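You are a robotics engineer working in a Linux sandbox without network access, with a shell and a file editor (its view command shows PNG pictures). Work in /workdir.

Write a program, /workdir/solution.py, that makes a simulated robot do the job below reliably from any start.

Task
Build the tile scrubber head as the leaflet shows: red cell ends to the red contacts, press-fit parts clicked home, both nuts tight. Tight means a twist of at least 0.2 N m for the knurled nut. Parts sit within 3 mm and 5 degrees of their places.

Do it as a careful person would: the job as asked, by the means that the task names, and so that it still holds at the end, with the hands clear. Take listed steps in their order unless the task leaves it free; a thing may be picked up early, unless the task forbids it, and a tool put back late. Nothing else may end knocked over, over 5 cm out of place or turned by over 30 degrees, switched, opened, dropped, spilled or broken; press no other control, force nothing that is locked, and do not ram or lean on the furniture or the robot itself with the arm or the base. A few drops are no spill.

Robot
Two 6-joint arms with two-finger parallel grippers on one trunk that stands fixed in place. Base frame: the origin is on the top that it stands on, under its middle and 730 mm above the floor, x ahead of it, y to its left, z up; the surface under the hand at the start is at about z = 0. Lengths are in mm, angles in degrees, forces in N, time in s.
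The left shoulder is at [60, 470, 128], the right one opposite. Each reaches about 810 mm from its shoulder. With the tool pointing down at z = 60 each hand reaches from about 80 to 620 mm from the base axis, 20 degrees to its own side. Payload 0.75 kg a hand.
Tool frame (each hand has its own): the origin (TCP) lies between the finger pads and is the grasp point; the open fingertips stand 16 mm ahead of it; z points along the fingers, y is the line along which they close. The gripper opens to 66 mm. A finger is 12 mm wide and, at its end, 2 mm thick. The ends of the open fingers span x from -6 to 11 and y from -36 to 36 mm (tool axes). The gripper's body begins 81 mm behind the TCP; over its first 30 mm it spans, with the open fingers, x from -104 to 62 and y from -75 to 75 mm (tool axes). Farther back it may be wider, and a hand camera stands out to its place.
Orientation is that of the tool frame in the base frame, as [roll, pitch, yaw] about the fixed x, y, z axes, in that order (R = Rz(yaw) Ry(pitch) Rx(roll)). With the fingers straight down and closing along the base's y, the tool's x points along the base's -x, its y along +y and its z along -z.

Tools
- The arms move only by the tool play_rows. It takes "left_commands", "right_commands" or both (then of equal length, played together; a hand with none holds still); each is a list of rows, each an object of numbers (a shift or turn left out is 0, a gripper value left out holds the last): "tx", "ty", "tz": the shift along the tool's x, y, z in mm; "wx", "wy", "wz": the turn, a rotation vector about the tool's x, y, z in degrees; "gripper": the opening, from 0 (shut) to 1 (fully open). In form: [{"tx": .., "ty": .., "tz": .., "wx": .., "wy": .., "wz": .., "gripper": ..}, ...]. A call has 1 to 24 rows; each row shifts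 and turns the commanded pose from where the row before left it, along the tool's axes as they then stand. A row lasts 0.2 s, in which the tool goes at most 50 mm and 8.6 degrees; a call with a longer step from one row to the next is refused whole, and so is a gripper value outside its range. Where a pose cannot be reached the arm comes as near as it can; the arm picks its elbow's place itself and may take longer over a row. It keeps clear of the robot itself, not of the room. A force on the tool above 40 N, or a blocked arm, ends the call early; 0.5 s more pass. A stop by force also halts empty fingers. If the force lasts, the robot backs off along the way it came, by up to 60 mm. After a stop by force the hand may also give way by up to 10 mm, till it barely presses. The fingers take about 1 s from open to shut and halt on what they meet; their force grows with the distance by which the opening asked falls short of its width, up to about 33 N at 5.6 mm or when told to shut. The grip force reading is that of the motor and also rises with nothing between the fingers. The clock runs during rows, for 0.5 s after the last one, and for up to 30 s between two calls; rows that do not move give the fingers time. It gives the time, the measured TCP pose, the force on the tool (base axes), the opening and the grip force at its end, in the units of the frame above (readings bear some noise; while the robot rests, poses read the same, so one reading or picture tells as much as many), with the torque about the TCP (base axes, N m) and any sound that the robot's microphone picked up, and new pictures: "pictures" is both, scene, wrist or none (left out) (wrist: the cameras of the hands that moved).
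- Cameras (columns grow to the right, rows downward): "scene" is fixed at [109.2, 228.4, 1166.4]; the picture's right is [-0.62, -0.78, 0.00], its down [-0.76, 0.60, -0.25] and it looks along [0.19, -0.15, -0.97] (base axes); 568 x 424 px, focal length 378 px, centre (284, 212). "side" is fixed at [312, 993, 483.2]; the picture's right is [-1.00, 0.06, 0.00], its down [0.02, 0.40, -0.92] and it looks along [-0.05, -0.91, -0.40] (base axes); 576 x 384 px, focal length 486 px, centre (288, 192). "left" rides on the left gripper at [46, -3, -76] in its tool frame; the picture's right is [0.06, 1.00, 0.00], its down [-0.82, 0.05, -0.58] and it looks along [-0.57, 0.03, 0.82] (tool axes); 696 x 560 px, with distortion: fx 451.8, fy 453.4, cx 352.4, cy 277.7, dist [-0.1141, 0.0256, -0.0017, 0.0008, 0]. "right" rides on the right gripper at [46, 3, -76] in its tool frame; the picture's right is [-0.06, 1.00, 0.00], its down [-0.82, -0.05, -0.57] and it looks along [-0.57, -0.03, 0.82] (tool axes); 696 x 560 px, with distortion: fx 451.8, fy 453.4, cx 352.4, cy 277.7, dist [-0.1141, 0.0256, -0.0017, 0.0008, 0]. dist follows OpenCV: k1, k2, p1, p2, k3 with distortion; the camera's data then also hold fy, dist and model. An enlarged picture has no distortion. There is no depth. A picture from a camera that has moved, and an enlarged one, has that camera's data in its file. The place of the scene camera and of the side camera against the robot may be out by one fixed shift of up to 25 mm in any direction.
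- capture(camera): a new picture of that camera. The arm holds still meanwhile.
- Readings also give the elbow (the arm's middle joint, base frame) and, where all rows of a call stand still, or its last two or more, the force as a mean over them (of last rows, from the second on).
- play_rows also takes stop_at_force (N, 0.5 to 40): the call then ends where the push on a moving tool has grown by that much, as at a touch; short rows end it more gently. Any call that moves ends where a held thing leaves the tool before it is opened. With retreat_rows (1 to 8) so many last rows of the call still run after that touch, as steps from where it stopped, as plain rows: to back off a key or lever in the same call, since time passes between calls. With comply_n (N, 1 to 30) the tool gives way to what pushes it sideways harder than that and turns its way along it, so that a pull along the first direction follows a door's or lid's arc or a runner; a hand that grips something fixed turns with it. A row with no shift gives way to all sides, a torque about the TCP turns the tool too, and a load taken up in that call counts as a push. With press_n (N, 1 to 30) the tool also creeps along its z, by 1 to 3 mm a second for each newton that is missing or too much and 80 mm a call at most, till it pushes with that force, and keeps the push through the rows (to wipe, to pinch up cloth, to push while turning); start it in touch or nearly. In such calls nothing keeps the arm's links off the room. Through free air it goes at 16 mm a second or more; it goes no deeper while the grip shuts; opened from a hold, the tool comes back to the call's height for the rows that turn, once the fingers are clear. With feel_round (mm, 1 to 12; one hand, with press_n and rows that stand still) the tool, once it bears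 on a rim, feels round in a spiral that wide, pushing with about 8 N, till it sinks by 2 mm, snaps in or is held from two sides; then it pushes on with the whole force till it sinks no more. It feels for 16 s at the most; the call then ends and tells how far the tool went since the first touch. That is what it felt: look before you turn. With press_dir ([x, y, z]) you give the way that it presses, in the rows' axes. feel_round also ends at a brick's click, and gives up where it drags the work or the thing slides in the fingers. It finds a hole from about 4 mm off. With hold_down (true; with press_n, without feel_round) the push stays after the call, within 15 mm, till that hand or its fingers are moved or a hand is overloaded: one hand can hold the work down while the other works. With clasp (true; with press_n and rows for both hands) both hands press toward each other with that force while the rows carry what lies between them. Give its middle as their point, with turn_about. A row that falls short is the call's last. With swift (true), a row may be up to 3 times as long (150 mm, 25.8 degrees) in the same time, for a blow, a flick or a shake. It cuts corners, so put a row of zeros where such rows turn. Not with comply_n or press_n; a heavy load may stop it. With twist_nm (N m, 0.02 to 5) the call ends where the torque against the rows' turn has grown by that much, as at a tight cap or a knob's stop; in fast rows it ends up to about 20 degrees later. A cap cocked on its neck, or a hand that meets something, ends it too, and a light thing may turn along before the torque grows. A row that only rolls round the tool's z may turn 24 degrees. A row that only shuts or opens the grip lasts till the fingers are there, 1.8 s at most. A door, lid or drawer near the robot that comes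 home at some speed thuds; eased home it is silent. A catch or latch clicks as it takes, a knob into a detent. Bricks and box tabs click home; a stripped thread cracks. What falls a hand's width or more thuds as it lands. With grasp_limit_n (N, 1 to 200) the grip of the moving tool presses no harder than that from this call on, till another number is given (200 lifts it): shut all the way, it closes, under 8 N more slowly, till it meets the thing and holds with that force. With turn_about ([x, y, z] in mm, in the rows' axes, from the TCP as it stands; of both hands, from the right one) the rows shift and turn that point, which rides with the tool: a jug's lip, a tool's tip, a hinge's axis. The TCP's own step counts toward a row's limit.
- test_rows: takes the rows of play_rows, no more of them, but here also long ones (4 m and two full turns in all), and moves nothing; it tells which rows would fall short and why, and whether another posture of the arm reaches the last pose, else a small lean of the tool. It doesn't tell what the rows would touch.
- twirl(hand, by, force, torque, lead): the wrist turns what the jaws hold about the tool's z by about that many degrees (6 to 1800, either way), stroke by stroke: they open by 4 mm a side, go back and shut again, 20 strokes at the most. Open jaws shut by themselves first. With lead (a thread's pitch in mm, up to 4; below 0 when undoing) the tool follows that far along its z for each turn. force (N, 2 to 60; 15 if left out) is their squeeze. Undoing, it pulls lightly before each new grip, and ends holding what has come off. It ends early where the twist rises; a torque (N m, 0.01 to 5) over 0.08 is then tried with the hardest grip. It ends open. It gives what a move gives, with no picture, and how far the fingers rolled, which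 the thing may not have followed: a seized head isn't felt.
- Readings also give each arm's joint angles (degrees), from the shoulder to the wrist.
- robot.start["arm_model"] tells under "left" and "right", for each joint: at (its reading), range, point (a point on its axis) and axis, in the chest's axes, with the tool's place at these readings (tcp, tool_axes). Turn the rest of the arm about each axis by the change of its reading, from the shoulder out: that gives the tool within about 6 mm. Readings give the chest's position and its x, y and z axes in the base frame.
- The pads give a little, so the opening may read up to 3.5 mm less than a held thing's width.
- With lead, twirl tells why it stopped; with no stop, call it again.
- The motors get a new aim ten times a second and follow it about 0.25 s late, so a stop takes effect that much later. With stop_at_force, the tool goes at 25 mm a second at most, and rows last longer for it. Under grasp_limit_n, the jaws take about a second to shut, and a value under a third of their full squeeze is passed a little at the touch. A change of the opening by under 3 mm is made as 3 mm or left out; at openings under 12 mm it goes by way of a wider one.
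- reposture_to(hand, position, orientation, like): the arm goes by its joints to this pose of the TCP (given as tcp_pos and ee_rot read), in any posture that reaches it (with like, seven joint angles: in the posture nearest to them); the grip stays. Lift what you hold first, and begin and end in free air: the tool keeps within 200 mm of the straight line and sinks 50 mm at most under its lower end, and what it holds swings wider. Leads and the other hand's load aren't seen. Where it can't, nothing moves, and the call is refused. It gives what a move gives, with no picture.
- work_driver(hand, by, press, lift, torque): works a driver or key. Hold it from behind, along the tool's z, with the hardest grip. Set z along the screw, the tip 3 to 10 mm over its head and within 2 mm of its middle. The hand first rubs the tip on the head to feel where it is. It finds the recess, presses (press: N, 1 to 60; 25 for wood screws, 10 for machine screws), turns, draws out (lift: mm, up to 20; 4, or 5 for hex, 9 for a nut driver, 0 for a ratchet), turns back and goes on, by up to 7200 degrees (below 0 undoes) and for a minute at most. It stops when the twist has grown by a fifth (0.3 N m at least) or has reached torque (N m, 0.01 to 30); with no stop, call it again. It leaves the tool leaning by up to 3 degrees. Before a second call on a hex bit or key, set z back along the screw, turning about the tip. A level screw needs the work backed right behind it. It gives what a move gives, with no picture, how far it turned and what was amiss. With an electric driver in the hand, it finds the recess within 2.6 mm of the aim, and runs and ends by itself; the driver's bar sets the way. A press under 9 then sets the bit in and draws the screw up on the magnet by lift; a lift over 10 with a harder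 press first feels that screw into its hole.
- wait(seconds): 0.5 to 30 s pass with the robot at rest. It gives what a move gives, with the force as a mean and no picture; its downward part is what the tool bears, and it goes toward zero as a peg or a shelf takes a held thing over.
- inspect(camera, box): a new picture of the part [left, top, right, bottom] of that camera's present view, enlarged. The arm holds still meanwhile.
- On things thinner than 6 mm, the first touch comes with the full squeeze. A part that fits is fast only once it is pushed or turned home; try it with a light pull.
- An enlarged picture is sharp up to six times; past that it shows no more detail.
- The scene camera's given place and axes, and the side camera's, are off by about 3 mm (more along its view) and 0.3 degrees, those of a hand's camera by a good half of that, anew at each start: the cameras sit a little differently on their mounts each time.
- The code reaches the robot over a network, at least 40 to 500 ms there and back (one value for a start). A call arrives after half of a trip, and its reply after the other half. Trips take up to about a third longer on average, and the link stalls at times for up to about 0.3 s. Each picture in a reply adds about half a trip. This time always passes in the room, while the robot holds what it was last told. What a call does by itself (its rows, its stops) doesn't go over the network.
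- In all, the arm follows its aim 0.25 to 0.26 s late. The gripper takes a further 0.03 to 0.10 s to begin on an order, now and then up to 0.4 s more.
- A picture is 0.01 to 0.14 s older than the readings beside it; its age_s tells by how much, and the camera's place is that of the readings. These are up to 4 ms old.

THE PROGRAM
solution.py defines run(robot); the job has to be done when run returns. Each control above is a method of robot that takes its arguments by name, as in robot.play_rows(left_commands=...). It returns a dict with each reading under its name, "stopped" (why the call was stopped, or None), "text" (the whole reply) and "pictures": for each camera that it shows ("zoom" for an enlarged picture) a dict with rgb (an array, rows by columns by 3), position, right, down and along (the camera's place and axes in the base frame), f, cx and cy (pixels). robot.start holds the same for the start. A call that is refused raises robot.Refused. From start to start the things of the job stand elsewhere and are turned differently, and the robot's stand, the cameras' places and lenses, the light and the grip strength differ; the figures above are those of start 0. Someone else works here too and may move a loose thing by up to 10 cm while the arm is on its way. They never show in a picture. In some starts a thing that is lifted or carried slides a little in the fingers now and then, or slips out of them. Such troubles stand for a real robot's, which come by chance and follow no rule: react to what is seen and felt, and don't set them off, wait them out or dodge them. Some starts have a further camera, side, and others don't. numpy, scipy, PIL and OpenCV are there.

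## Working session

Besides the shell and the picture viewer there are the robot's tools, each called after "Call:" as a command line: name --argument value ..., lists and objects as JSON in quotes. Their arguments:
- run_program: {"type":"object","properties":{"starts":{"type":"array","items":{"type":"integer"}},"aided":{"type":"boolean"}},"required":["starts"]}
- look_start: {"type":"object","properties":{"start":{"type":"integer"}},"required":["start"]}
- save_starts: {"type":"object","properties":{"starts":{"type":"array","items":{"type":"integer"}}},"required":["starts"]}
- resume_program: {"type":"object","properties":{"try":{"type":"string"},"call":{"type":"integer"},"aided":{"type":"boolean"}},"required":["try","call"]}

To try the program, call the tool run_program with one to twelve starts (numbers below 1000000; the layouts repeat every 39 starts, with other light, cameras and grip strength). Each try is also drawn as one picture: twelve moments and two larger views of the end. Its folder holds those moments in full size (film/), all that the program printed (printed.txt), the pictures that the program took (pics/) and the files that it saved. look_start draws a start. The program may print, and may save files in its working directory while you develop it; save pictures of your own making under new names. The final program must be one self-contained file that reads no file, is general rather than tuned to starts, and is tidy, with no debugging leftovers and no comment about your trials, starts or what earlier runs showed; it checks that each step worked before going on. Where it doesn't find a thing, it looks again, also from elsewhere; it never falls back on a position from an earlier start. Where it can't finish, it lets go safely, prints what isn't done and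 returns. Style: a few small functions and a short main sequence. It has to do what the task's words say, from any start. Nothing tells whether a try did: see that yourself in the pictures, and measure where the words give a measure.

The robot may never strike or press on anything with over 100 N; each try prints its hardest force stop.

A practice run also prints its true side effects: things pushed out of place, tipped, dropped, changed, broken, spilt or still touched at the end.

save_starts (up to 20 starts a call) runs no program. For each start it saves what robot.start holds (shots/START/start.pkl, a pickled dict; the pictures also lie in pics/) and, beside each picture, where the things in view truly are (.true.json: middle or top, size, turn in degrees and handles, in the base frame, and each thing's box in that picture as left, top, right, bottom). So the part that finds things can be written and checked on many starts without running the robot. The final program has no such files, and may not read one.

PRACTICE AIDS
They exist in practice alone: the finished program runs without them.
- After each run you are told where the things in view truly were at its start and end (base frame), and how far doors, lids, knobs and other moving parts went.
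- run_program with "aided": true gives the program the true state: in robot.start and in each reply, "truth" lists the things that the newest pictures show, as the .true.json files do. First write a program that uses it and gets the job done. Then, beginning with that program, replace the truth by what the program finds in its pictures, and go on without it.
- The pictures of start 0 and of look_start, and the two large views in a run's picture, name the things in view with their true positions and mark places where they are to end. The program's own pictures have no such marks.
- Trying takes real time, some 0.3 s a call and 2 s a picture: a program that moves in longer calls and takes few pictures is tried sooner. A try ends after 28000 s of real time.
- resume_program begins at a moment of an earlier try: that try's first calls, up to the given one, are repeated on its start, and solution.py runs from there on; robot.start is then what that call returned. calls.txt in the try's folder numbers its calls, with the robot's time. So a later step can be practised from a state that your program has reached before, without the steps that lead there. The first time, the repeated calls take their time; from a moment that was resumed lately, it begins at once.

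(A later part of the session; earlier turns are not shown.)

```bash
cd /workdir; cat src/f_arm.py src/g_plan.py
```

```text
# ---------------------------------------------------------------- the arms

OPEN, TIP, PAD = 66.0, 15.6, 3.3  # widest opening; the fingertips' place along the tool's z, and their middle along its x
PARK = np.array([99.0, -17, 106, 0, 91, -90])
LOWEST, HIGHEST = np.array([[-60, -45, 25, -100, 25, -155], [140, 66, 150, 100, 122, 155]])
LAGS = np.array([[-0.2, -2.5, -0.75, -0.2, -0.27, -0.22], [0.2, -0.25, 0.05, 0.2, 0.27, 0.22]])  # aim less joint, falling and rising
TRUST = np.array([0.25, 0.5, 0.15, 0.25, 0.25, 0.25])  # share of a joint's miss that is put down to its lag
STROKE = np.array([0.25, 0.7, 1.0, 0.5, 0.5, 0.5])  # degrees of travel after which it trails evenly
SPRING = np.array([6.0, 5.4, 5.0, 1.5, 1.0, 0.5])  # N m for each degree
LASTING = np.array([1, 1, 1, 3, 3, 3, 15, 15, 4.0])  # spread of the errors in the joints' zeros and the stand's place
PASSING = np.array([0.1, 0.15, 0.15, 0.25, 0.25, 0.25])  # spread of the joint errors that change with the posture
FINGER_SECTIONS = np.array([(TIP, -1.7, 8.5, 1.2), (-42, -13, 21, 21), (-45, -20, 27, 23), (-52, -24, 29, 24), (-76, -20, 20, 24)])


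class Setback(Exception):
    """A step went wrong in a way that a fresh try may mend."""


def finger_shape(side):
    shape, sections = Shape(), [box((x0, x1), (0, side * thick), [z]) for z, x0, x1, thick in FINGER_SECTIONS]
    return shape.solid(sections[0] + sections[1]).solid(sum(sections[1:], []))


def fingertips(width):
    """The outline of both fingertips as the hand's camera sees it."""
    shape = Shape(1.0).solid(box((0, 1), (0, 1), (-101, -100)))
    for side in (-1, 1):
        near, far = (8.54, side * width / 2, TIP), (-1.66, side * width / 2, TIP)
        shape.line(near, far, weight=2).line(far, (-7.7, far[1], -20)).line(near, (16.33, near[1] + side * 13.2, -20))
    return shape


def lattice(spacing, *spans):
    """Points on the surface of a box."""
    points = np.array(box(*(np.linspace(low, high, math.ceil((high - low) / spacing) + 1) for low, high in spans)))
    return points[(np.isclose(points, points.min(axis=0)) | np.isclose(points, points.max(axis=0))).any(axis=1)]


def finger_points():
    """Points round both shut fingers."""
    rims = []
    for z in (TIP, 12, 8, 4, 0, -5, -10, -16, -22, -28, -35, -45, -52, -64):
        x0, x1, thick = (np.interp(-z, -FINGER_SECTIONS[:, 0], column) for column in FINGER_SECTIONS.T[1:])
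        rim = lattice(5 if z > -25 else 9, (x0, x1), (0.01, thick))
        rims += [np.c_[rim * (1, side), np.full(len(rim), z)] for side in (-1, 1)]
    return np.vstack(rims).astype(np.float32)


FINGERS, FINGER_POINTS = [finger_shape(-1), finger_shape(1)], finger_points()
BODY_POINTS = np.vstack([lattice(14, (-33, 33), (-76, 76), (-102, -74)), lattice(14, (38, 62), (-22, 22), (-96, -73)),
                         lattice(21, (-120, -60), (-37, 37), (-138, -93)),
                         *(circle(38, z, (0, 0), 10) for z in range(-240, -110, 25))]).astype(np.float32)


def headroom(terrain, tools, points, opening=0.0):
    """The least height over the terrain of points that ride with the tool; the opening spreads them along its y."""
    tools = tools.astype(np.float32)
    spread = np.sign(points[:, 1]) * np.asarray(opening, np.float32)[..., None] / 2
    return terrain.clearance(points @ tools[..., :3, :3].swapaxes(-1, -2) + tools[..., None, :3, 3]
                             + spread[..., None] * tools[..., None, :3, 1])


def burden(joints):
    """How the arm's reach scales each joint's lag."""
    reach = math.sin(math.radians(joints[1] + 11)) + math.sin(math.radians(joints[1] + joints[2]))
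    return np.array([1, 0.25 + 0.42 * reach, 1, 1, 1, 1])


def row_between(start, end):
    local = inv(start) @ end
    return dict(zip(("tx", "ty", "tz", "wx", "wy", "wz"), np.r_[local[:3, 3], turn_of(local)].round(5).tolist()))


def eased(count):
    return (1 - np.cos(np.linspace(0, math.pi, count + 1)[1:, None])) / 2


class Arm:
    """One arm: where its tool truly is, as pictures have shown, and how to aim its soft joints."""

    def __init__(self, robot, hand):
        self.robot, self.hand, self.side = robot, hand, SIDE[hand]
        self.origin = np.zeros(3)
        self.errors, self.spread = np.zeros(15), np.diag(np.r_[LASTING, PASSING] ** 2)
        self.joints = inverse(hand, self.read_pose(robot.start))
        self.aim, self.lags = self.joints, LAGS.copy()
        self.load, self.hold, self.sounds = None, None, ""
        self.take(robot.start)
        self.mount = self.true_mount(robot.start["pictures"][hand])

    def read_pose(self, reply):
        return frame(reply[f"{self.hand}_tcp_pos"], Rotation.from_euler("xyz", reply[f"{self.hand}_ee_rot"], degrees=True).as_matrix())

    def take(self, reply):
        joints = inverse(self.hand, self.read_pose(reply))
        kept = np.r_[np.ones(9), np.full(6, 0.9 * math.exp(-norm(joints - self.joints) / 20))]
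        self.errors = self.errors * kept
        self.spread = self.spread * np.outer(kept, kept) + np.diag((1 - kept ** 2) * np.r_[LASTING, PASSING] ** 2)
        self.reply, self.joints, self.width = reply, joints, reply[f"{self.hand}_gripper_width"]
        self.sounds += str(reply.get("heard") or "")

    def true_mount(self, picture):
        """The camera's pose in the tool's frame, set right by the fingertips in its picture."""
        view, tips = View(picture, inv(self.read_pose(self.reply)) @ camera_pose(picture)), fingertips(self.width)
        starts = [frame(view.pose[:3, :3] @ [*shift / view.scale_at(UP * TIP), depth])
                  for _, shift in best_shifts(view, tips, np.eye(4), 30, 2, 4) for depth in (-3, 0, 3)]
        fit = max((refine(view, tips, start, np.eye(4), firmness(1.7, 0.15), (8, 6, 4, 3, 2)) for start in starts), key=lambda f: f.score)
        return inv(fit.pose) @ view.pose if fit.score > 0.5 else view.pose

    # -- where the tool is

    def tool(self, joints=None):
        """The tool's true pose in the world at these joint readings, or at the present ones."""
        joints = (self.joints if joints is None else joints) + self.errors[:6] + self.errors[9:]
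        return shifted(forward(self.hand, joints)[0], self.errors[6:9] - self.origin)

    def solve(self, poses):
        """The joint readings at which the tool truly has these poses."""
        return inverse(self.hand, frame(self.origin - self.errors[6:9]) @ poses) - self.errors[:6] - self.errors[9:]

    def levers(self, point):
        """How each of the errors moves a point that rides with the tool."""
        joints = jacobian(self.hand, self.joints + self.errors[:6], point + self.origin - self.errors[6:9])
        return np.hstack([joints, np.eye(6, 3), joints])

    def doubt(self, pose):
        """Covariance of where a thing that truly has this pose appears to the hand's camera."""
        levers = self.levers(pose[:3, 3])
        return levers @ self.spread @ levers.T

    def learn(self, fit, pose, spread):
        """Takes in a fit of a thing whose pose is known to within spread; gives the thing's likeliest pose."""
        levers, total = self.levers(pose[:3, 3]), self.doubt(pose) + spread
        pose = nudged(pose, spread @ np.linalg.solve(total, gap(pose, fit.pose)))
        gain, seen = self.spread @ levers.T @ np.linalg.inv(self.doubt(pose)), inv(self.tool()) @ fit.pose
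        for _ in range(3):
            self.errors = self.errors + gain @ gap(self.tool() @ seen, pose)
        shrink = np.linalg.solve(fit.information @ total + np.eye(6), fit.information)
        self.spread = self.spread - self.spread @ levers.T @ shrink @ levers @ self.spread
        return pose

    def fingers(self):
        """The fingers, as screens for a view."""
        return [(shape, self.tool() @ frame((0, side * self.width / 2, 0)), 1.2) for shape, side in zip(FINGERS, (-1, 1))]

    # -- moving

    def play(self, aims, opening=None, at=0, look=False, **options):
        """Sends the aim through these joint angles, setting the opening at one of them; with look, it ends in a picture."""
        rows, pose = [], forward(self.hand, self.aim)[0]
        for number, aim in enumerate([*aims, *aims[-1:] * look]):
            start, step = pose, gap(pose, forward(self.hand, aim)[0])
            count = int(max(norm(step[:3]) / 49, norm(step[3:]) / 8.4)) + 1
            for index in range(count):
                last, pose = pose, nudged(start, step * (index + 1) / count)
                rows.append(row_between(last, pose))
            if opening is not None and number == at:
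                rows[-count]["gripper"] = float(np.clip(opening / OPEN, 0, 1))
        for first in range(0, len(rows), 24):
            self.send(rows[first:first + 24], look and first + 24 >= len(rows), **options)
            if self.reply["stopped"]:
                self.aim = self.joints
                raise Setback(self.reply["stopped"])
        self.aim = aims[-1]

    def send(self, rows, look, **options):
        self.take(self.robot.play_rows(**{f"{self.hand}_commands": rows}, pictures="wrist" if look else "none", **options))

    def reposture(self, joints):
        """Goes to these joint angles through free air, and so sets the aim afresh."""
        pose = forward(self.hand, joints)[0]
        self.take(self.robot.reposture_to(hand=self.hand, position=pose[:3, 3].tolist(), like=np.insert(joints, 2, 0).tolist(),
                                          orientation=Rotation.from_matrix(pose[:3, :3]).as_euler("xyz", degrees=True).tolist()))
        self.aim = joints

    def lag(self, joints, way):
        """How far the aim has to lead joints that turn these ways (1, -1, or 0 at rest) against friction and weight."""
        return (self.lags[0] * (1 - way) + self.lags[1] * (1 + way)) / 2 * burden(joints)

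    def lead(self, path, lead, push=0.0):
        """The aims that draw the joints along a path, from the lead that they have, with a downward push (N); and the last ways."""
        aims, last, way = [], self.joints, np.zeros(6)
        bearing = -math.degrees(1e-3) * self.levers(apply(self.tool(), (0, 0, TIP)))[2, :6] / SPRING
        for joints in path:
            way = np.where(np.abs(joints - last) > 0.01, np.sign(joints - last), way)
            wanted = self.lag(joints, way) + push * bearing
            if np.abs(wanted - lead).max() > 0.9:
                aims.append(last + lead + 0.8 * (wanted - lead))
            aims.append(joints + wanted)
            last, lead = joints, wanted
        return aims, way

    def follow(self, path, opening=None, push=0.0, free=True, look=False):
        """Leads the joints along a path; in free air, where they end tells of their lags."""
        aims, way = self.lead(path, self.aim - self.joints, push)
        self.play(aims, opening, look=look)
        if free:
            self.lags += np.array([way < 0, way > 0]) * TRUST * np.clip(path[-1] - self.joints, -1, 1) / burden(self.joints)

    def line(self, goal, stride):
        """The joint path of a straight move of the tool, with at most stride millimetres a row."""
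        start = self.tool()
        step = gap(start, goal)
        shares = eased(max(2, math.ceil(1.5 * max(norm(step[:3]) / stride, norm(step[3:]) / 7))))
        return self.solve(np.array([nudged(start, step * share) for share in shares]))

    def stroke(self, goal, point=(0, 0, TIP), lean=1.3, look=False):
        """Brings a point of the tool down on its place in a nearby pose. The elbow moves in jerks: it stays if the tool may lean so far."""
        end, weights = self.solve(goal), np.array([20, 20, 20, 1, 1, 1])[:, None]
        levers = jacobian(self.hand, end + self.errors[:6], apply(goal, point) + self.origin - self.errors[6:9])
        others = np.linalg.lstsq(np.delete(weights * levers, 2, axis=1), -(weights * levers)[:, 2], rcond=None)[0]
        sparing = np.insert(others, 2, 1) * (self.joints - end)[2]
        if norm(levers[3:] @ sparing) < lean:
            end = end + sparing
        change = end - self.joints
        stroke = np.sign(change) * STROKE * (np.abs(change) > 0.12 * STROKE)
        stroke[1] = STROKE[1]
        end = np.where(stroke == 0, self.joints, end)
        way_there = np.linspace(self.joints, end - stroke, math.ceil(np.abs(change).max() / 2) + 1)[1:]
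        self.follow([*way_there, end - 0.6 * stroke, end - 0.2 * stroke, end], look=look)

    def settle(self, goal, within, look=False):
        """Makes up to three strokes, till the fingertips are that near (along x, y, z) to where a nearby pose has them."""
        for _ in range(3):
            if norm(apply(goal - self.tool(), (0, 0, TIP)) / within) > 1:
                self.stroke(goal, look=look)

    def raised(self, joints, height):
        """These joint angles, with the tool that much higher by a turn of the shoulder alone."""
        return joints + np.eye(6)[1] * height / jacobian(self.hand, joints, forward(self.hand, joints)[0][:3, 3])[2, 1]

    def dip(self, depth, push, look=True):
        """Lowers the tool by the shoulder alone, with a push (N) on top."""
        self.follow(np.linspace(self.joints, self.raised(self.joints, -depth), math.ceil(depth / 2) + 2)[1:], push=push, free=False, look=look)

    def let_go(self, opening, rise):
        """Takes all push off the joints, opens the fingers that far, lifts the hand and looks."""
        rest = self.lag(self.joints, 0)
        lift, _ = self.lead(self.line(shifted(self.tool(), rise * UP), 10), rest)
        self.load = None if opening is not None else self.load
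        self.play([(self.aim + self.joints + rest) / 2, self.joints + rest, self.joints + rest, *lift], opening, at=2, look=True)

    def set_fingers(self, opening):
        self.play([self.aim], opening)

    def roll(self, angle, pace, opening, sink=0.0, look=False, **options):
        """Sets the fingers, lowers the aim by sink and rolls the tool about its z at that many degrees a row; True if it was stopped."""
        count, aim = min(22, math.ceil(abs(angle) / pace)), self.raised(self.aim, -sink)
        down = [row_between(forward(self.hand, self.aim)[0], forward(self.hand, aim)[0])] * bool(sink)
        self.send([{"gripper": opening / OPEN}, *down, *[{"wz": angle / count}] * count, *[{"wz": 0.0}] * look], look, **options)
        self.aim = np.r_[aim[:5], self.joints[5] if self.reply["stopped"] else aim[5] + self.side * angle]
        return bool(self.reply["stopped"])

    def picture(self):
        """The hand's picture from the last move, or else a new one."""
        if self.hand not in (self.reply.get("pictures") or {}):
            self.send([{"tz": 0.0}], True)
        return self.reply["pictures"][self.hand]

    def margin(self, terrain, tools, opening):
        """The least height over the terrain of the hand and its load, at each of these tool poses."""
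        heights = [headroom(terrain, tools, FINGER_POINTS, opening), headroom(terrain, tools, BODY_POINTS)]
        if self.load:
            heights.append(headroom(terrain, tools, apply(self.hold, self.load.kind.skin).astype(np.float32)))
        return np.min(heights, axis=0)

    def way_up(self, terrain, joints, opening):
        """Joint path from a pose straight up till the hand and its load are in the clear."""
        tool = self.tool(joints)
        rise = float(np.clip(6 - self.margin(terrain, tool, opening), 0, 120))
        return [joints, *(self.solve(shifted(tool, UP * height)) for height in np.linspace(0, rise, math.ceil(rise / 8) + 1)[1:])]

    def travel(self, terrain, goal, opening=None, look=True):
        """Goes up, over and down to these joint angles, well clear of the terrain."""
        width = max(self.width, opening or 0)
        up, down = self.way_up(terrain, self.joints, self.width), self.way_up(terrain, goal, width)[::-1]
        options = []
        for lift in (0, 3, 6, 10, 15, 21, 28, 36):
            corners = [up[-1], *(end - np.eye(6)[1] * np.clip(end[1] - PARK[1], 0, lift) for end in (up[-1], down[0])), down[0]]
            path = self.paced(corners, 0.3)
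            tools = np.array([self.tool(joints) for joints in path])
            room = np.minimum(self.margin(terrain, tools, width), self.margin(BLANKET, tools, width)).clip(-80)
            wanted = [room[end] + 0.3 * norm(tools[:, :3, 3] - tools[end, :3, 3]) + 0.3 * norm(path - path[end]) for end in (0, -1)]
            options.append(((np.minimum(np.minimum(*wanted), 22) - room).max(), corners))
            if options[-1][0] < 1.5:
                break
        over = min(options, key=lambda option: option[0])[1]
        rise, fall = (list(self.paced(leg, 0.3)) if len(leg) > 1 else [] for leg in (up, down))
        if rise and opening is not None:
            self.follow(rise, free=False)
        self.follow([*rise * (opening is None), *self.paced(over, 0.97), *fall, goal], opening, look=look)

    def paced(self, corners, pace):
        """The rows of a joint path, at that share of the top speed, with an eased start and end."""
        dense = np.vstack([corners[0], *(np.linspace(a, b, int(norm(b - a) / 6) + 2)[1:] for a, b in zip(corners, corners[1:]))])
        tools = [forward(self.hand, joints)[0] for joints in dense]
        steps = np.array([gap(a, b) for a, b in zip(tools, tools[1:])])
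        rows = np.r_[0, np.cumsum(np.maximum(norm(steps[:, :3]) / 45, norm(steps[:, 3:]) / 8.2) / pace + 1e-6)]
        speeds = np.minimum(np.arange(1, math.ceil(rows[-1]) + 3) / 2.5, 1)
        times = np.cumsum(np.minimum(speeds, speeds[::-1]))
        return np.column_stack([np.interp(times * rows[-1] / times[-1], rows, column) for column in dense.T])


BLANKET = Terrain([])
BLANKET.heights[:] = 40.0
# ---------------------------------------------------------------- choosing grips

Grips = collections.namedtuple("Grips", "poses widths costs")  # poses of the tool in the part's frame
REGRIP = 7.0
SLANTS = np.array([frame((PAD, 0, TIP - 5 - 0.1 * abs(roll)), rx(roll) @ rz(spin)) @ frame((-PAD, 0, 5 - TIP))
                   for roll in range(-20, 21, 10) for spin in range(-20, 21, 10)])


class Ground:
    """The terrain that a hand has to clear, with a tight and a roomy margin."""

    def __init__(self, terrain):
        self.tight, self.roomy = terrain.grown(2), terrain.grown(6)


@functools.cache
def grips_of(kind):
    """All ways to hold a part by its handles; the cost grows as the pads' hold gets shorter."""
    found = []
    for handle in kind.handles:
        anchors = np.linspace(handle.low + 3.5, handle.high - 3, 2 + (handle.high - handle.low > 12))
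        fingers = FINGER_POINTS + np.outer(np.sign(FINGER_POINTS[:, 1]), (0, handle.width / 2 + 1.5, 0))
        for pitch, anchor, depth in itertools.product(np.arange(-180, 180, 7.5), anchors, (2.2, 6)):
            tool = frame(anchor * UP, ry(180 + pitch)) @ frame((-PAD, 0, depth - TIP))
            x, _, z = apply(inv(tool), np.outer(np.arange(handle.low + 0.25, handle.high, 0.5), UP)).T
            hold = 0.5 * np.sum((z < TIP) & (z > -TIP) & (np.abs(x - PAD) < 5 + 0.18 * (TIP - z)))
            tool = handle.pose @ tool
            if hold > 3.5 and kind.rough.depth_of(apply(tool, fingers)).max() < -0.6:
                shallow = depth < 3 and abs(math.sin(math.radians(pitch))) > 0.3
                found.append((tool, handle.width, handle.cost + 5 * max(0, 1 - hold / 12) ** 2 + shallow))
    return Grips(*map(np.array, zip(*found)))


def slanted(grips):
    """Each grip with each of the slants, for a part that lies where no square grip reaches it."""
    poses = (grips.poses[:, None] @ SLANTS).reshape(-1, 4, 4)
    amiss = norm(norm(SLANTS[:, :3, :3] - np.eye(3)))
    return Grips(poses, np.repeat(grips.widths, len(SLANTS)), (grips.costs[:, None] + 12 * amiss).ravel())


def posture_costs(arm, tools):
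    """How awkward each tool pose is for the arm; infinite outside its joints' ranges."""
    joints = arm.solve(tools)
    crowding = np.maximum(0, 1 - np.minimum(joints - LOWEST, HIGHEST - joints) / 15)
    skyward = np.maximum(0, tools[..., 2, :3] @ arm.mount[:3, 2] + 0.6)
    costs = 2 * (crowding ** 2).sum(axis=-1) + (joints[..., 3] / 50) ** 2 + 3 * skyward + (tools[..., 2, 1] / 0.3) ** 2
    return np.where((crowding < 1).all(axis=-1), costs, np.inf)


def grip_costs(arm, kind, placings, grips, ground, seat=None, slack=0.0):
    """For each placing (they differ in yaw and place only) and each grip: the least cost, and the spin that has it."""
    local = kind.spins[:, None] @ grips.poses
    first, widths = placings[0] @ local, np.broadcast_to(grips.widths, local.shape[:2])
    usable = (first[..., 2, 2] < -0.46) & (np.abs(first[..., 2, 1]) < 0.36)
    own = Terrain([(kind.rough, placings[0])]).grown(2)
    usable[usable] = np.minimum(headroom(own, first[usable], FINGER_POINTS, widths[usable] + 12),
                                headroom(own, first[usable], BODY_POINTS)) > 0.7 - slack
    tools = placings[:, None] @ local[usable]
    tilts = np.degrees(np.arccos(np.minimum(-tools[..., 2, 2], 1)))
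    costs = (posture_costs(arm, tools) + posture_costs(arm, frame(UP * (seat.depth + 14 if seat else 30)) @ tools)) / 2 + (tilts / 30) ** 2
    if seat:
        costs += (tilts / 30) ** 2 + (np.maximum(0, tilts - (5 if kind is NUT else 25)) / 8) ** 2
    reached = np.isfinite(costs)
    tools, openings = tools[reached], np.broadcast_to(widths[usable] + (5 if seat else 10), costs.shape)[reached]
    height = np.minimum(headroom(ground.tight, tools, FINGER_POINTS, openings), headroom(ground.roomy, tools, BODY_POINTS))
    cramped = headroom(ground.roomy, tools, FINGER_POINTS, openings) < np.minimum(height - 1, 2)
    costs[reached] += np.where(height > 0.7 - slack, 1.5 * cramped + 0.8 * np.maximum(0, 2.5 - height), np.inf)
    table = np.full((len(placings), *usable.shape), np.inf)
    table[:, usable] = costs
    return table.min(axis=1), table.argmin(axis=1)


class Route:
    """The cheapest way for a part to its seat: straight there, or by setting it down and taking it anew."""

    def __init__(self, seat, grounds, spot):
        self.seat, self.kind, self.grounds, self.spot = seat, seat.kind, grounds, spot
        self.grips = grips_of(self.kind)
        self.final = {arm: self.costs(arm, seat.pose[None], seat=seat)[0][0] for arm in grounds}

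    def costs(self, arm, placings, grips=None, **options):
        return grip_costs(arm, self.kind, placings, grips or self.grips, self.grounds[arm], **options)

    def stages(self):
        """For each of the part's rests, its placings at the free spot."""
        stages = [posed(self.kind, self.spot, self.kind.headings(rest, 30)) for rest in self.kind.rests]
        for placings in stages:
            placings[:, 2, 3] += self.spot[2] - apply(placings[0], self.kind.corners)[:, 2].min()
        return stages

    def onward(self):
        """The cost that remains with each grip of each arm, and from each placing at the free spot."""
        tables = {arm: np.vstack([self.costs(arm, placings)[0] for placings in self.stages]) for arm in self.grounds}
        held = self.final
        for _ in range(3):
            lying = REGRIP + np.min([tables[arm] + self.grips.costs + held[arm] for arm in tables], axis=(0, 2))
            held = {arm: np.minimum(self.final[arm], (tables[arm] + lying[:, None]).min(axis=0)) for arm in tables}
        return held, lying

    def pick(self, pose, favourite=None, loyalty=1.0):
        """Cost, arm, tool pose and width of the best grip on a part at this pose; a favourite arm and tool pose count so much."""
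        def best(grips, remaining, slack=0.0):
            options = []
            for arm in self.grounds:
                (costs,), (spins,) = self.costs(arm, pose[None], grips, slack=slack)
                tools = pose @ self.kind.spins[spins] @ grips.poses
                total = costs + grips.costs + np.repeat(remaining[arm], len(costs) // len(remaining[arm]))
                if favourite:
                    total += loyalty * (3 * (arm is not favourite[0]) + np.minimum(norm(norm(tools[:, :3, :3] - favourite[1][:3, :3])), 1))
                options.append((total.min(), arm, tools[total.argmin()], grips.widths[total.argmin()]))
            return min(options, key=lambda option: option[0])

        choice = best(self.grips, self.final)
        if choice[0] > REGRIP + 5:
            choice = best(self.grips, self.onward[0])
        return choice if np.isfinite(choice[0]) else best(slanted(self.grips), self.onward[0], 1.0)

    def place(self, arm):
        """Where the part in this hand goes next, and whether that is its seat."""
        grip = Grips(inv(arm.hold)[None], np.array([arm.width + 1]), None)
        (cost,), (spin,) = self.costs(arm, self.seat.pose[None], grip, seat=self.seat, slack=4.0)
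        if cost[0] > REGRIP + 4:
            costs, spins = (np.concatenate(column)[:, 0] for column in zip(*(self.costs(arm, p, grip, slack=2.5) for p in self.stages)))
            costs = costs + self.onward[1]
            if costs.min() < cost[0]:
                return np.vstack(self.stages)[costs.argmin()] @ self.kind.spins[spins[costs.argmin()]], False
        if not np.isfinite(cost[0]):
            raise Setback("there is no way to set the part down as it is held")
        return self.seat.pose @ self.kind.spins[spin[0]], True
```

```bash
cd /workdir; cat src/h_bench.py
```

```text
# ---------------------------------------------------------------- the bench: what is where

def blocks(*boxes):
    shape = Shape()
    for corners in boxes:
        shape.solid(corners)
    return shape


BOARD = blocks(box((-160, 168.5), (-449, 449), (TABLE, 0)), *(box((k * 74, k * 85), (-103, 103), (0, 10)) for k in (-1, 1)),
               *(box((-58, 58), (k * 121, k * 131), (0, 10)) for k in (-1, 1)),
               *(box((-134, -110), (k * 60 - 34, k * 60 + 34), (0, 4.1)) for k in (-1, 1)))
FENCES = blocks(box((168, 360), (-280, 345), [TABLE]) + box((253, 360), (-280, 345), [133]) + box([360], (-280, 345), [320]),
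                box((175, 360), (335, 530), (TABLE, 12)), box((285, 360), (-700, 700), (TABLE, 900)),
                box((-520, 360), (-700, -603), (TABLE, 900)))
SURROUNDS = blocks(box((185, 330), (-700, 700), (TABLE, 0)), box((-400, 330), (-700, -598), (TABLE, 0)),
                   box((-400, 330), (602, 700), (TABLE - 1, TABLE)), box((171, 330), (-280, 320), (TABLE, 0)))
BOARD_POINTS = np.array(box(range(-150, 160, 20), range(-440, 450, 20), [0.0]))
KIN = [[PLATE], [RING], [DISC], [LOCK], [DRIVE], [CELL], [IDLER], [MODULE], [MOTOR], [NUT, FUSE, PINION]]  # alike in colour
OUTLOOKS = np.array([(0, 0, 0), (-100, 520, 0), (80, 500, 0), (90, 260, 0), (-150, 260, 0), (-200, 0, 0), (120, -20, 0), (-150, -260, 0),
                     (90, -260, 0), (80, -480, 0), (-100, -500, 0)], float)
STILL = np.zeros((6, 6))


def variance(shift, angle):
    return np.linalg.inv(firmness(shift, angle))


class Part:
    def __init__(self, kind, pose):
        self.kind, self.pose = kind, pose

    @property
    def middle(self):
        return apply(self.pose, self.kind.middle)


def pieces(parts):
    return [(part.kind.rough, part.pose) for part in parts]


def realigned(view, pose, shift):
    """The pose, swung about the camera till it has moved by that many pixels."""
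    eye, swing = view.pose[:3, 3], turn(np.degrees(view.pose[:3, :3] @ [-shift[1], shift[0], 0] / view.focal[0]))
    return frame(eye + swing @ (pose[:3, 3] - eye), swing @ pose[:3, :3])


def enlarged(robot, scene, points, fineness=1.4):
    """One picture of the part of the scene around these points, pieced together from enlargements."""
    zoom = min(6.0, fineness / scene.scale_at(points.mean(axis=0)))
    pixels = np.clip(scene.pixels(points), 0, scene.size - 1)
    low, high, tile = np.floor(pixels.min(axis=0)), pixels.max(axis=0) + 1, np.floor(scene.size / zoom)
    canvas = np.zeros((*np.ceil((high - low) * zoom).astype(int)[::-1], 3), np.uint8)
    centre = (scene.centre + 0.5 - low) * zoom
    for cell in np.unique((pixels - low) // (tile - 2), axis=0):
        corner = np.minimum(low + cell * (tile - 2), scene.size - tile)
        piece = robot.inspect(camera="scene", box=[*map(int, corner), *map(int, corner + tile)])["pictures"]["zoom"]
        k = zoom * scene.focal[0] / piece["f"]
        shift = centre - k * np.array([piece["cx"], piece["cy"]]) + 0.5 * (k - 1)
        cv2.warpAffine(piece["rgb"], np.c_[k * np.eye(2), shift], canvas.shape[1::-1], canvas, borderMode=cv2.BORDER_TRANSPARENT)
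    return dict(rgb=canvas, f=zoom * scene.focal[0], cx=centre[0], cy=centre[1])


def rough_housing(scene):
    """The housing's place in the base frame, from the teal of its rim."""
    points = np.array(box(range(200, 600, 20), range(-400, 400, 20), [-TABLE]))
    scene.board = scene.tone_at(points)
    spots = scene.on_plane(np.argwhere(scene.likeness(["teal"]) > 0)[:, ::-1], RIM - TABLE - 10)
    for _ in range(2):
        near = (np.abs(points[:, None, :2] - spots[:, :2]) < (85, 132)).all(axis=2)
        best = points[near.sum(axis=1).argmax()]
        points = best + box(range(-40, 41, 4), range(-40, 41, 4), [0])
    inside = spots[(np.abs(spots[:, :2] - best[:2]) < (100, 150)).all(axis=1)]
    return frame((*np.percentile(inside[:, :2], (3, 97), axis=0).mean(axis=0), -TABLE))


def identify(view, kinds, wanted, floor, known):
    """Those of the wanted parts (kinds alike in colour) that a view shows."""
    spots = []
    for kind in kinds:
        on_table = lambda point: -310 < point[0] < 200 and abs(point[1]) < 600
        for fit in locate(view, kind, floor, on_table, 10 * UP, known, len(wanted) + 3) if kind in wanted else []:
            middle = apply(fit.pose, kind.middle)
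            spot = next((spot for place, spot in spots if norm(place[:2] - middle[:2]) < 1.2 * min(kind.radius, 45)), None)
            if spot is None:
                spots.append((middle, {kind: fit}))
            else:
                spot.setdefault(kind, fit)
    merits = np.array([[spot[kind].merit + spot[kind].score if kind in spot else 0 for _, spot in spots] for kind in wanted])
    pairs = zip(*linear_sum_assignment(np.maximum(merits, 0.6), maximize=True))
    return [Part(wanted[row], spots[column][1][wanted[row]].pose) for row, column in pairs if merits[row, column] > 0.6]


class Bench:
    """The arms, the housing with what is fitted to it, and the loose parts."""

    def __init__(self, robot):
        self.robot, self.arms = robot, [Arm(robot, hand) for hand in SIDE]
        self.loose, self.fitted, self.phantoms, self.seats, self.tones, self.busy = [], [], [], [], {}, None
        self.origin = self.scene_pose = None

    def assembly(self):
        return Group([(HOUSING, np.eye(4)), *pieces(self.fitted)])

    def floor(self, parts=()):
        """What a loose part can lie on."""
        return Terrain([(BOARD, np.eye(4)), *self.assembly().pieces, *pieces(parts)])

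    def grounds(self, without=None):
        """For each arm, all that it has to clear."""
        common = Terrain([(FENCES, np.eye(4))], self.floor([part for part in self.loose if part is not without]))
        grounds = {}
        for arm in self.arms:
            at = shoulder(arm.hand)[:2]
            robot = Shape().turned([(42, 0, 0), (42, 900, 0)]).turned([(100, 0, 0), (100, 22, 0), (70, 22, 0), (70, 175, 0)], at)
            robot.solid(box((-200, 100), (arm.side * 110, arm.side * 700), (0, 600)))
            grounds[arm] = Ground(Terrain([(robot, frame(-self.origin))], common))
        return grounds

    def use(self, arm):
        """Parks the other arm, or both."""
        if self.busy not in (None, arm):
            self.busy.travel(self.grounds()[self.busy].roomy, PARK, look=False)
        self.busy = arm

    # -- the scene camera

    def scene_view(self):
        """The whole bench, enlarged, with the arms parked."""
        self.use(None)
        picture = self.robot.capture(camera="scene")["pictures"]["scene"]
        if self.scene_pose is None:
            self.scene_pose = inv(rough_housing(View(picture))) @ camera_pose(picture)
        area = np.array(box(range(-310, 211, 20), range(-600, 601, 20), [5.0]))
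        view = View(enlarged(self.robot, View(picture, self.scene_pose), area), self.scene_pose)
        if self.origin is None:
            self.find_housing(view, camera_pose(picture))
        view.board = self.tones.setdefault("scene", view.tone_at(BOARD_POINTS))
        return view

    def find_housing(self, view, camera):
        starts = [frame(view.on_plane(view.pixels(np.zeros(3)) + shift, 0)[0]) for _, shift in best_shifts(view, HOUSING, np.eye(4), 60, 3, 3)]
        fit = max((refine(view, HOUSING, start, start, firmness(25, (0.3, 0.3, 3)), (6, 4, 3, 2, 2, 2)) for start in starts), key=lambda f: f.score)
        if fit.score < 0.35:
            self.scene_pose = None
            raise Setback("the housing is not to be seen")
        self.scene_pose = view.pose = inv(fit.pose) @ view.pose
        self.origin = np.r_[(camera @ inv(view.pose))[:2, 3], -TABLE]
        for arm in self.arms:
            arm.origin = self.origin
        redness = [[view.tones[tuple(view.pixels(np.array([x, y + end * 35.2, DECK + 16])).round().astype(int)[::-1])][1]
                    for end in (-1, 1)] for x, y in CRADLES]
        self.seats = leaflet_steps([(-1, 1)[np.argmax(ends)] for ends in redness])

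    def survey(self):
        """Finds anew all loose parts, but for those in the housing."""
        view = self.scene_view()
        self.loose = [part for part in self.loose if (np.abs(part.middle[:2]) < (70, 117)).all()]
        self.spot_parts(view, KIN, pieces(self.phantoms) + [(HOUSING, np.eye(4))])

    def missing(self, kinds):
        have = collections.Counter(part.kind for part in self.loose + self.fitted)
        return list((collections.Counter(seat.kind for seat in self.seats if seat.kind in kinds) - have).elements())

    def spot_parts(self, view, groups, ignored=()):
        """Adds those missing parts of these groups that the view shows outside the ignored shapes."""
        stand = Shape().turned([(125, 0, 0), (125, 70, 0)])
        stands = [(stand, frame(shoulder(hand) * (1, 1, 0) - self.origin)) for hand in SIDE]
        for kinds in filter(self.missing, groups):
            floor = self.floor([part for part in self.loose if part.kind is PLATE])
            tray = PLATE.rough if "grey" in kinds[0].colours else BUSHES
            taken = [(tray if part.kind is PLATE else part.kind.rough, part.pose) for part in self.loose + self.fitted]
            for part in identify(view, kinds, self.missing(kinds), floor, [*stands, *taken, *ignored, (SURROUNDS, np.eye(4))]):
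                flat = resting(part.kind, part.pose, floor)
                if flat is None:
                    part.pose = grounded(view, part.kind, part.pose[None], floor)[0]
                else:
                    flat, level = posed(part.kind, part.middle, flat[None, :3, :3]), apply(flat, part.kind.corners)[:, 2].min()
                    part.pose = grounded(view, part.kind, flat, level=level)[0]
                self.loose.append(part)

    # -- the hands' cameras

    def hand_view(self, arm):
        view = View(arm.picture(), arm.tool() @ arm.mount, arm.fingers(), self.tones.get(arm.hand))
        if arm.load:
            view.screens.append((arm.load.kind.rough, arm.tool() @ arm.hold, 2.5))
        return view

    def register(self, arm, view):
        """Learns where the arm truly is from the assembly in its picture."""
        assembly, place = self.assembly(), np.eye(4)
        stiffness = np.linalg.inv(arm.doubt(place))
        fit = refine(view, assembly, place, place, stiffness, (10, 6, 4, 3, 2))
        for reach in (24, 72):
            if fit.score < 0.55:
                starts = [realigned(view, place, shift) for _, shift in best_shifts(view, assembly, place, reach, 4, 3)]
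                fits = [refine(view, assembly, start, place, stiffness, (16, 12, 8, 8, 5, 3, 2)) for start in starts]
                fit = max([fit, *fits], key=lambda fit: fit.score)
        if fit.score > 0.4:
            before = arm.tool()
            arm.learn(fit, place, STILL)
            view.move(arm.tool() @ inv(before))
        return fit.score > 0.4

    def overlook(self, point):
        """The view of a hand's camera from well above a point."""
        options = []
        for arm, ground in self.grounds().items():
            heading = math.degrees(math.atan2(*(point + self.origin - shoulder(arm.hand))[1::-1]))
            cameras = [frame(point, rz(heading) @ ry(180 - tilt) @ rz(90)) @ frame(-280 * UP) for tilt in range(-10, 50, 5)]
            tools = np.array(cameras) @ inv(arm.mount)
            costs = posture_costs(arm, tools) + 5 * tools[:, 2, :3] @ arm.mount[:3, 2] + 99 * (arm.margin(ground.roomy, tools, OPEN) < 25)
            options.append((costs.min() + (arm is not self.busy), arm, ground, tools[costs.argmin()]))
        _, arm, ground, tool = min(options, key=lambda option: option[0])
        self.use(arm)
        arm.travel(ground.roomy, arm.solve(tool), OPEN)
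        return self.hand_view(arm)

    def find(self, kind):
        """Sees to it that a loose part of this kind is known, if need be by looking all over the bench."""
        group = [kinds for kinds in KIN if kind in kinds]
        for point in [None, *OUTLOOKS]:
            if any(part.kind is kind for part in self.loose):
                return
            if point is None:
                self.survey()
            else:
                self.spot_parts(self.overlook(point), group, [(HOUSING, np.eye(4))] * bool(point.any()))
        if not any(part.kind is kind for part in self.loose):
            raise Setback("the part is nowhere to be seen")

    def calibrate(self, arm):
        """Shows the housing to a hand's camera from several sides."""
        self.use(arm)
        ground, seen = self.grounds()[arm], 0
        for x, y, tilt, lean, spin in ((-50, 70, 15, 0, 0), (-10, 60, 15, 20, 70), (-50, 40, 15, -20, -70), (-70, 90, 10, 0, 20)):
            point = np.array([x, -arm.side * y, 170])
            heading = math.degrees(math.atan2(*(point + self.origin - shoulder(arm.hand))[1::-1]))
            arm.travel(ground.roomy, arm.solve(frame(point, rz(heading) @ rx(lean) @ ry(180 - tilt) @ rz(spin))), OPEN)
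            view = self.hand_view(arm)
            if self.register(arm, view):
                self.tones.setdefault(arm.hand, view.tone_at(BOARD_POINTS))
                seen += 1
            if seen == 3:
                return
        if not seen:
            raise Setback(f"the {arm.hand} hand does not see the housing")

    def sight(self, arm, part, thorough):
        """Measures a loose part anew with a hand's camera; False if it is not there."""
        kind, view = part.kind, self.hand_view(arm)
        others = [other for other in self.loose if other is not part]
        floor, like = self.floor([other for other in others if other.kind is PLATE]), view.likeness(kind.colours)
        if thorough:
            fit = recognise(view, kind, like, part.middle, floor)
        else:
            fit = search(view, kind, like, part.pose[None], 4.0, firmness(2.5, 2.5))
        if thorough and fit.merit < 0.6:
            known = pieces([other for other in others + self.fitted if set(other.kind.colours) & set(kind.colours)])
            near = lambda point: norm(point - part.middle) < 130
            fit = max([fit, *locate(view, kind, floor, near, part.middle, known)], key=lambda fit: fit.merit)
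        if fit.merit < 0.4:
            return False
        flat, part.pose = resting(kind, fit.pose, floor), fit.pose
        if flat is not None:
            spread = variance((10, 10, 0.4), (0.3, 0.3, 10))
            fit = refine(view, kind.shape, fit.pose, flat, np.linalg.inv(arm.doubt(flat) + spread), (3, 2))
            part.pose = arm.learn(fit, flat, spread)
        return True
```

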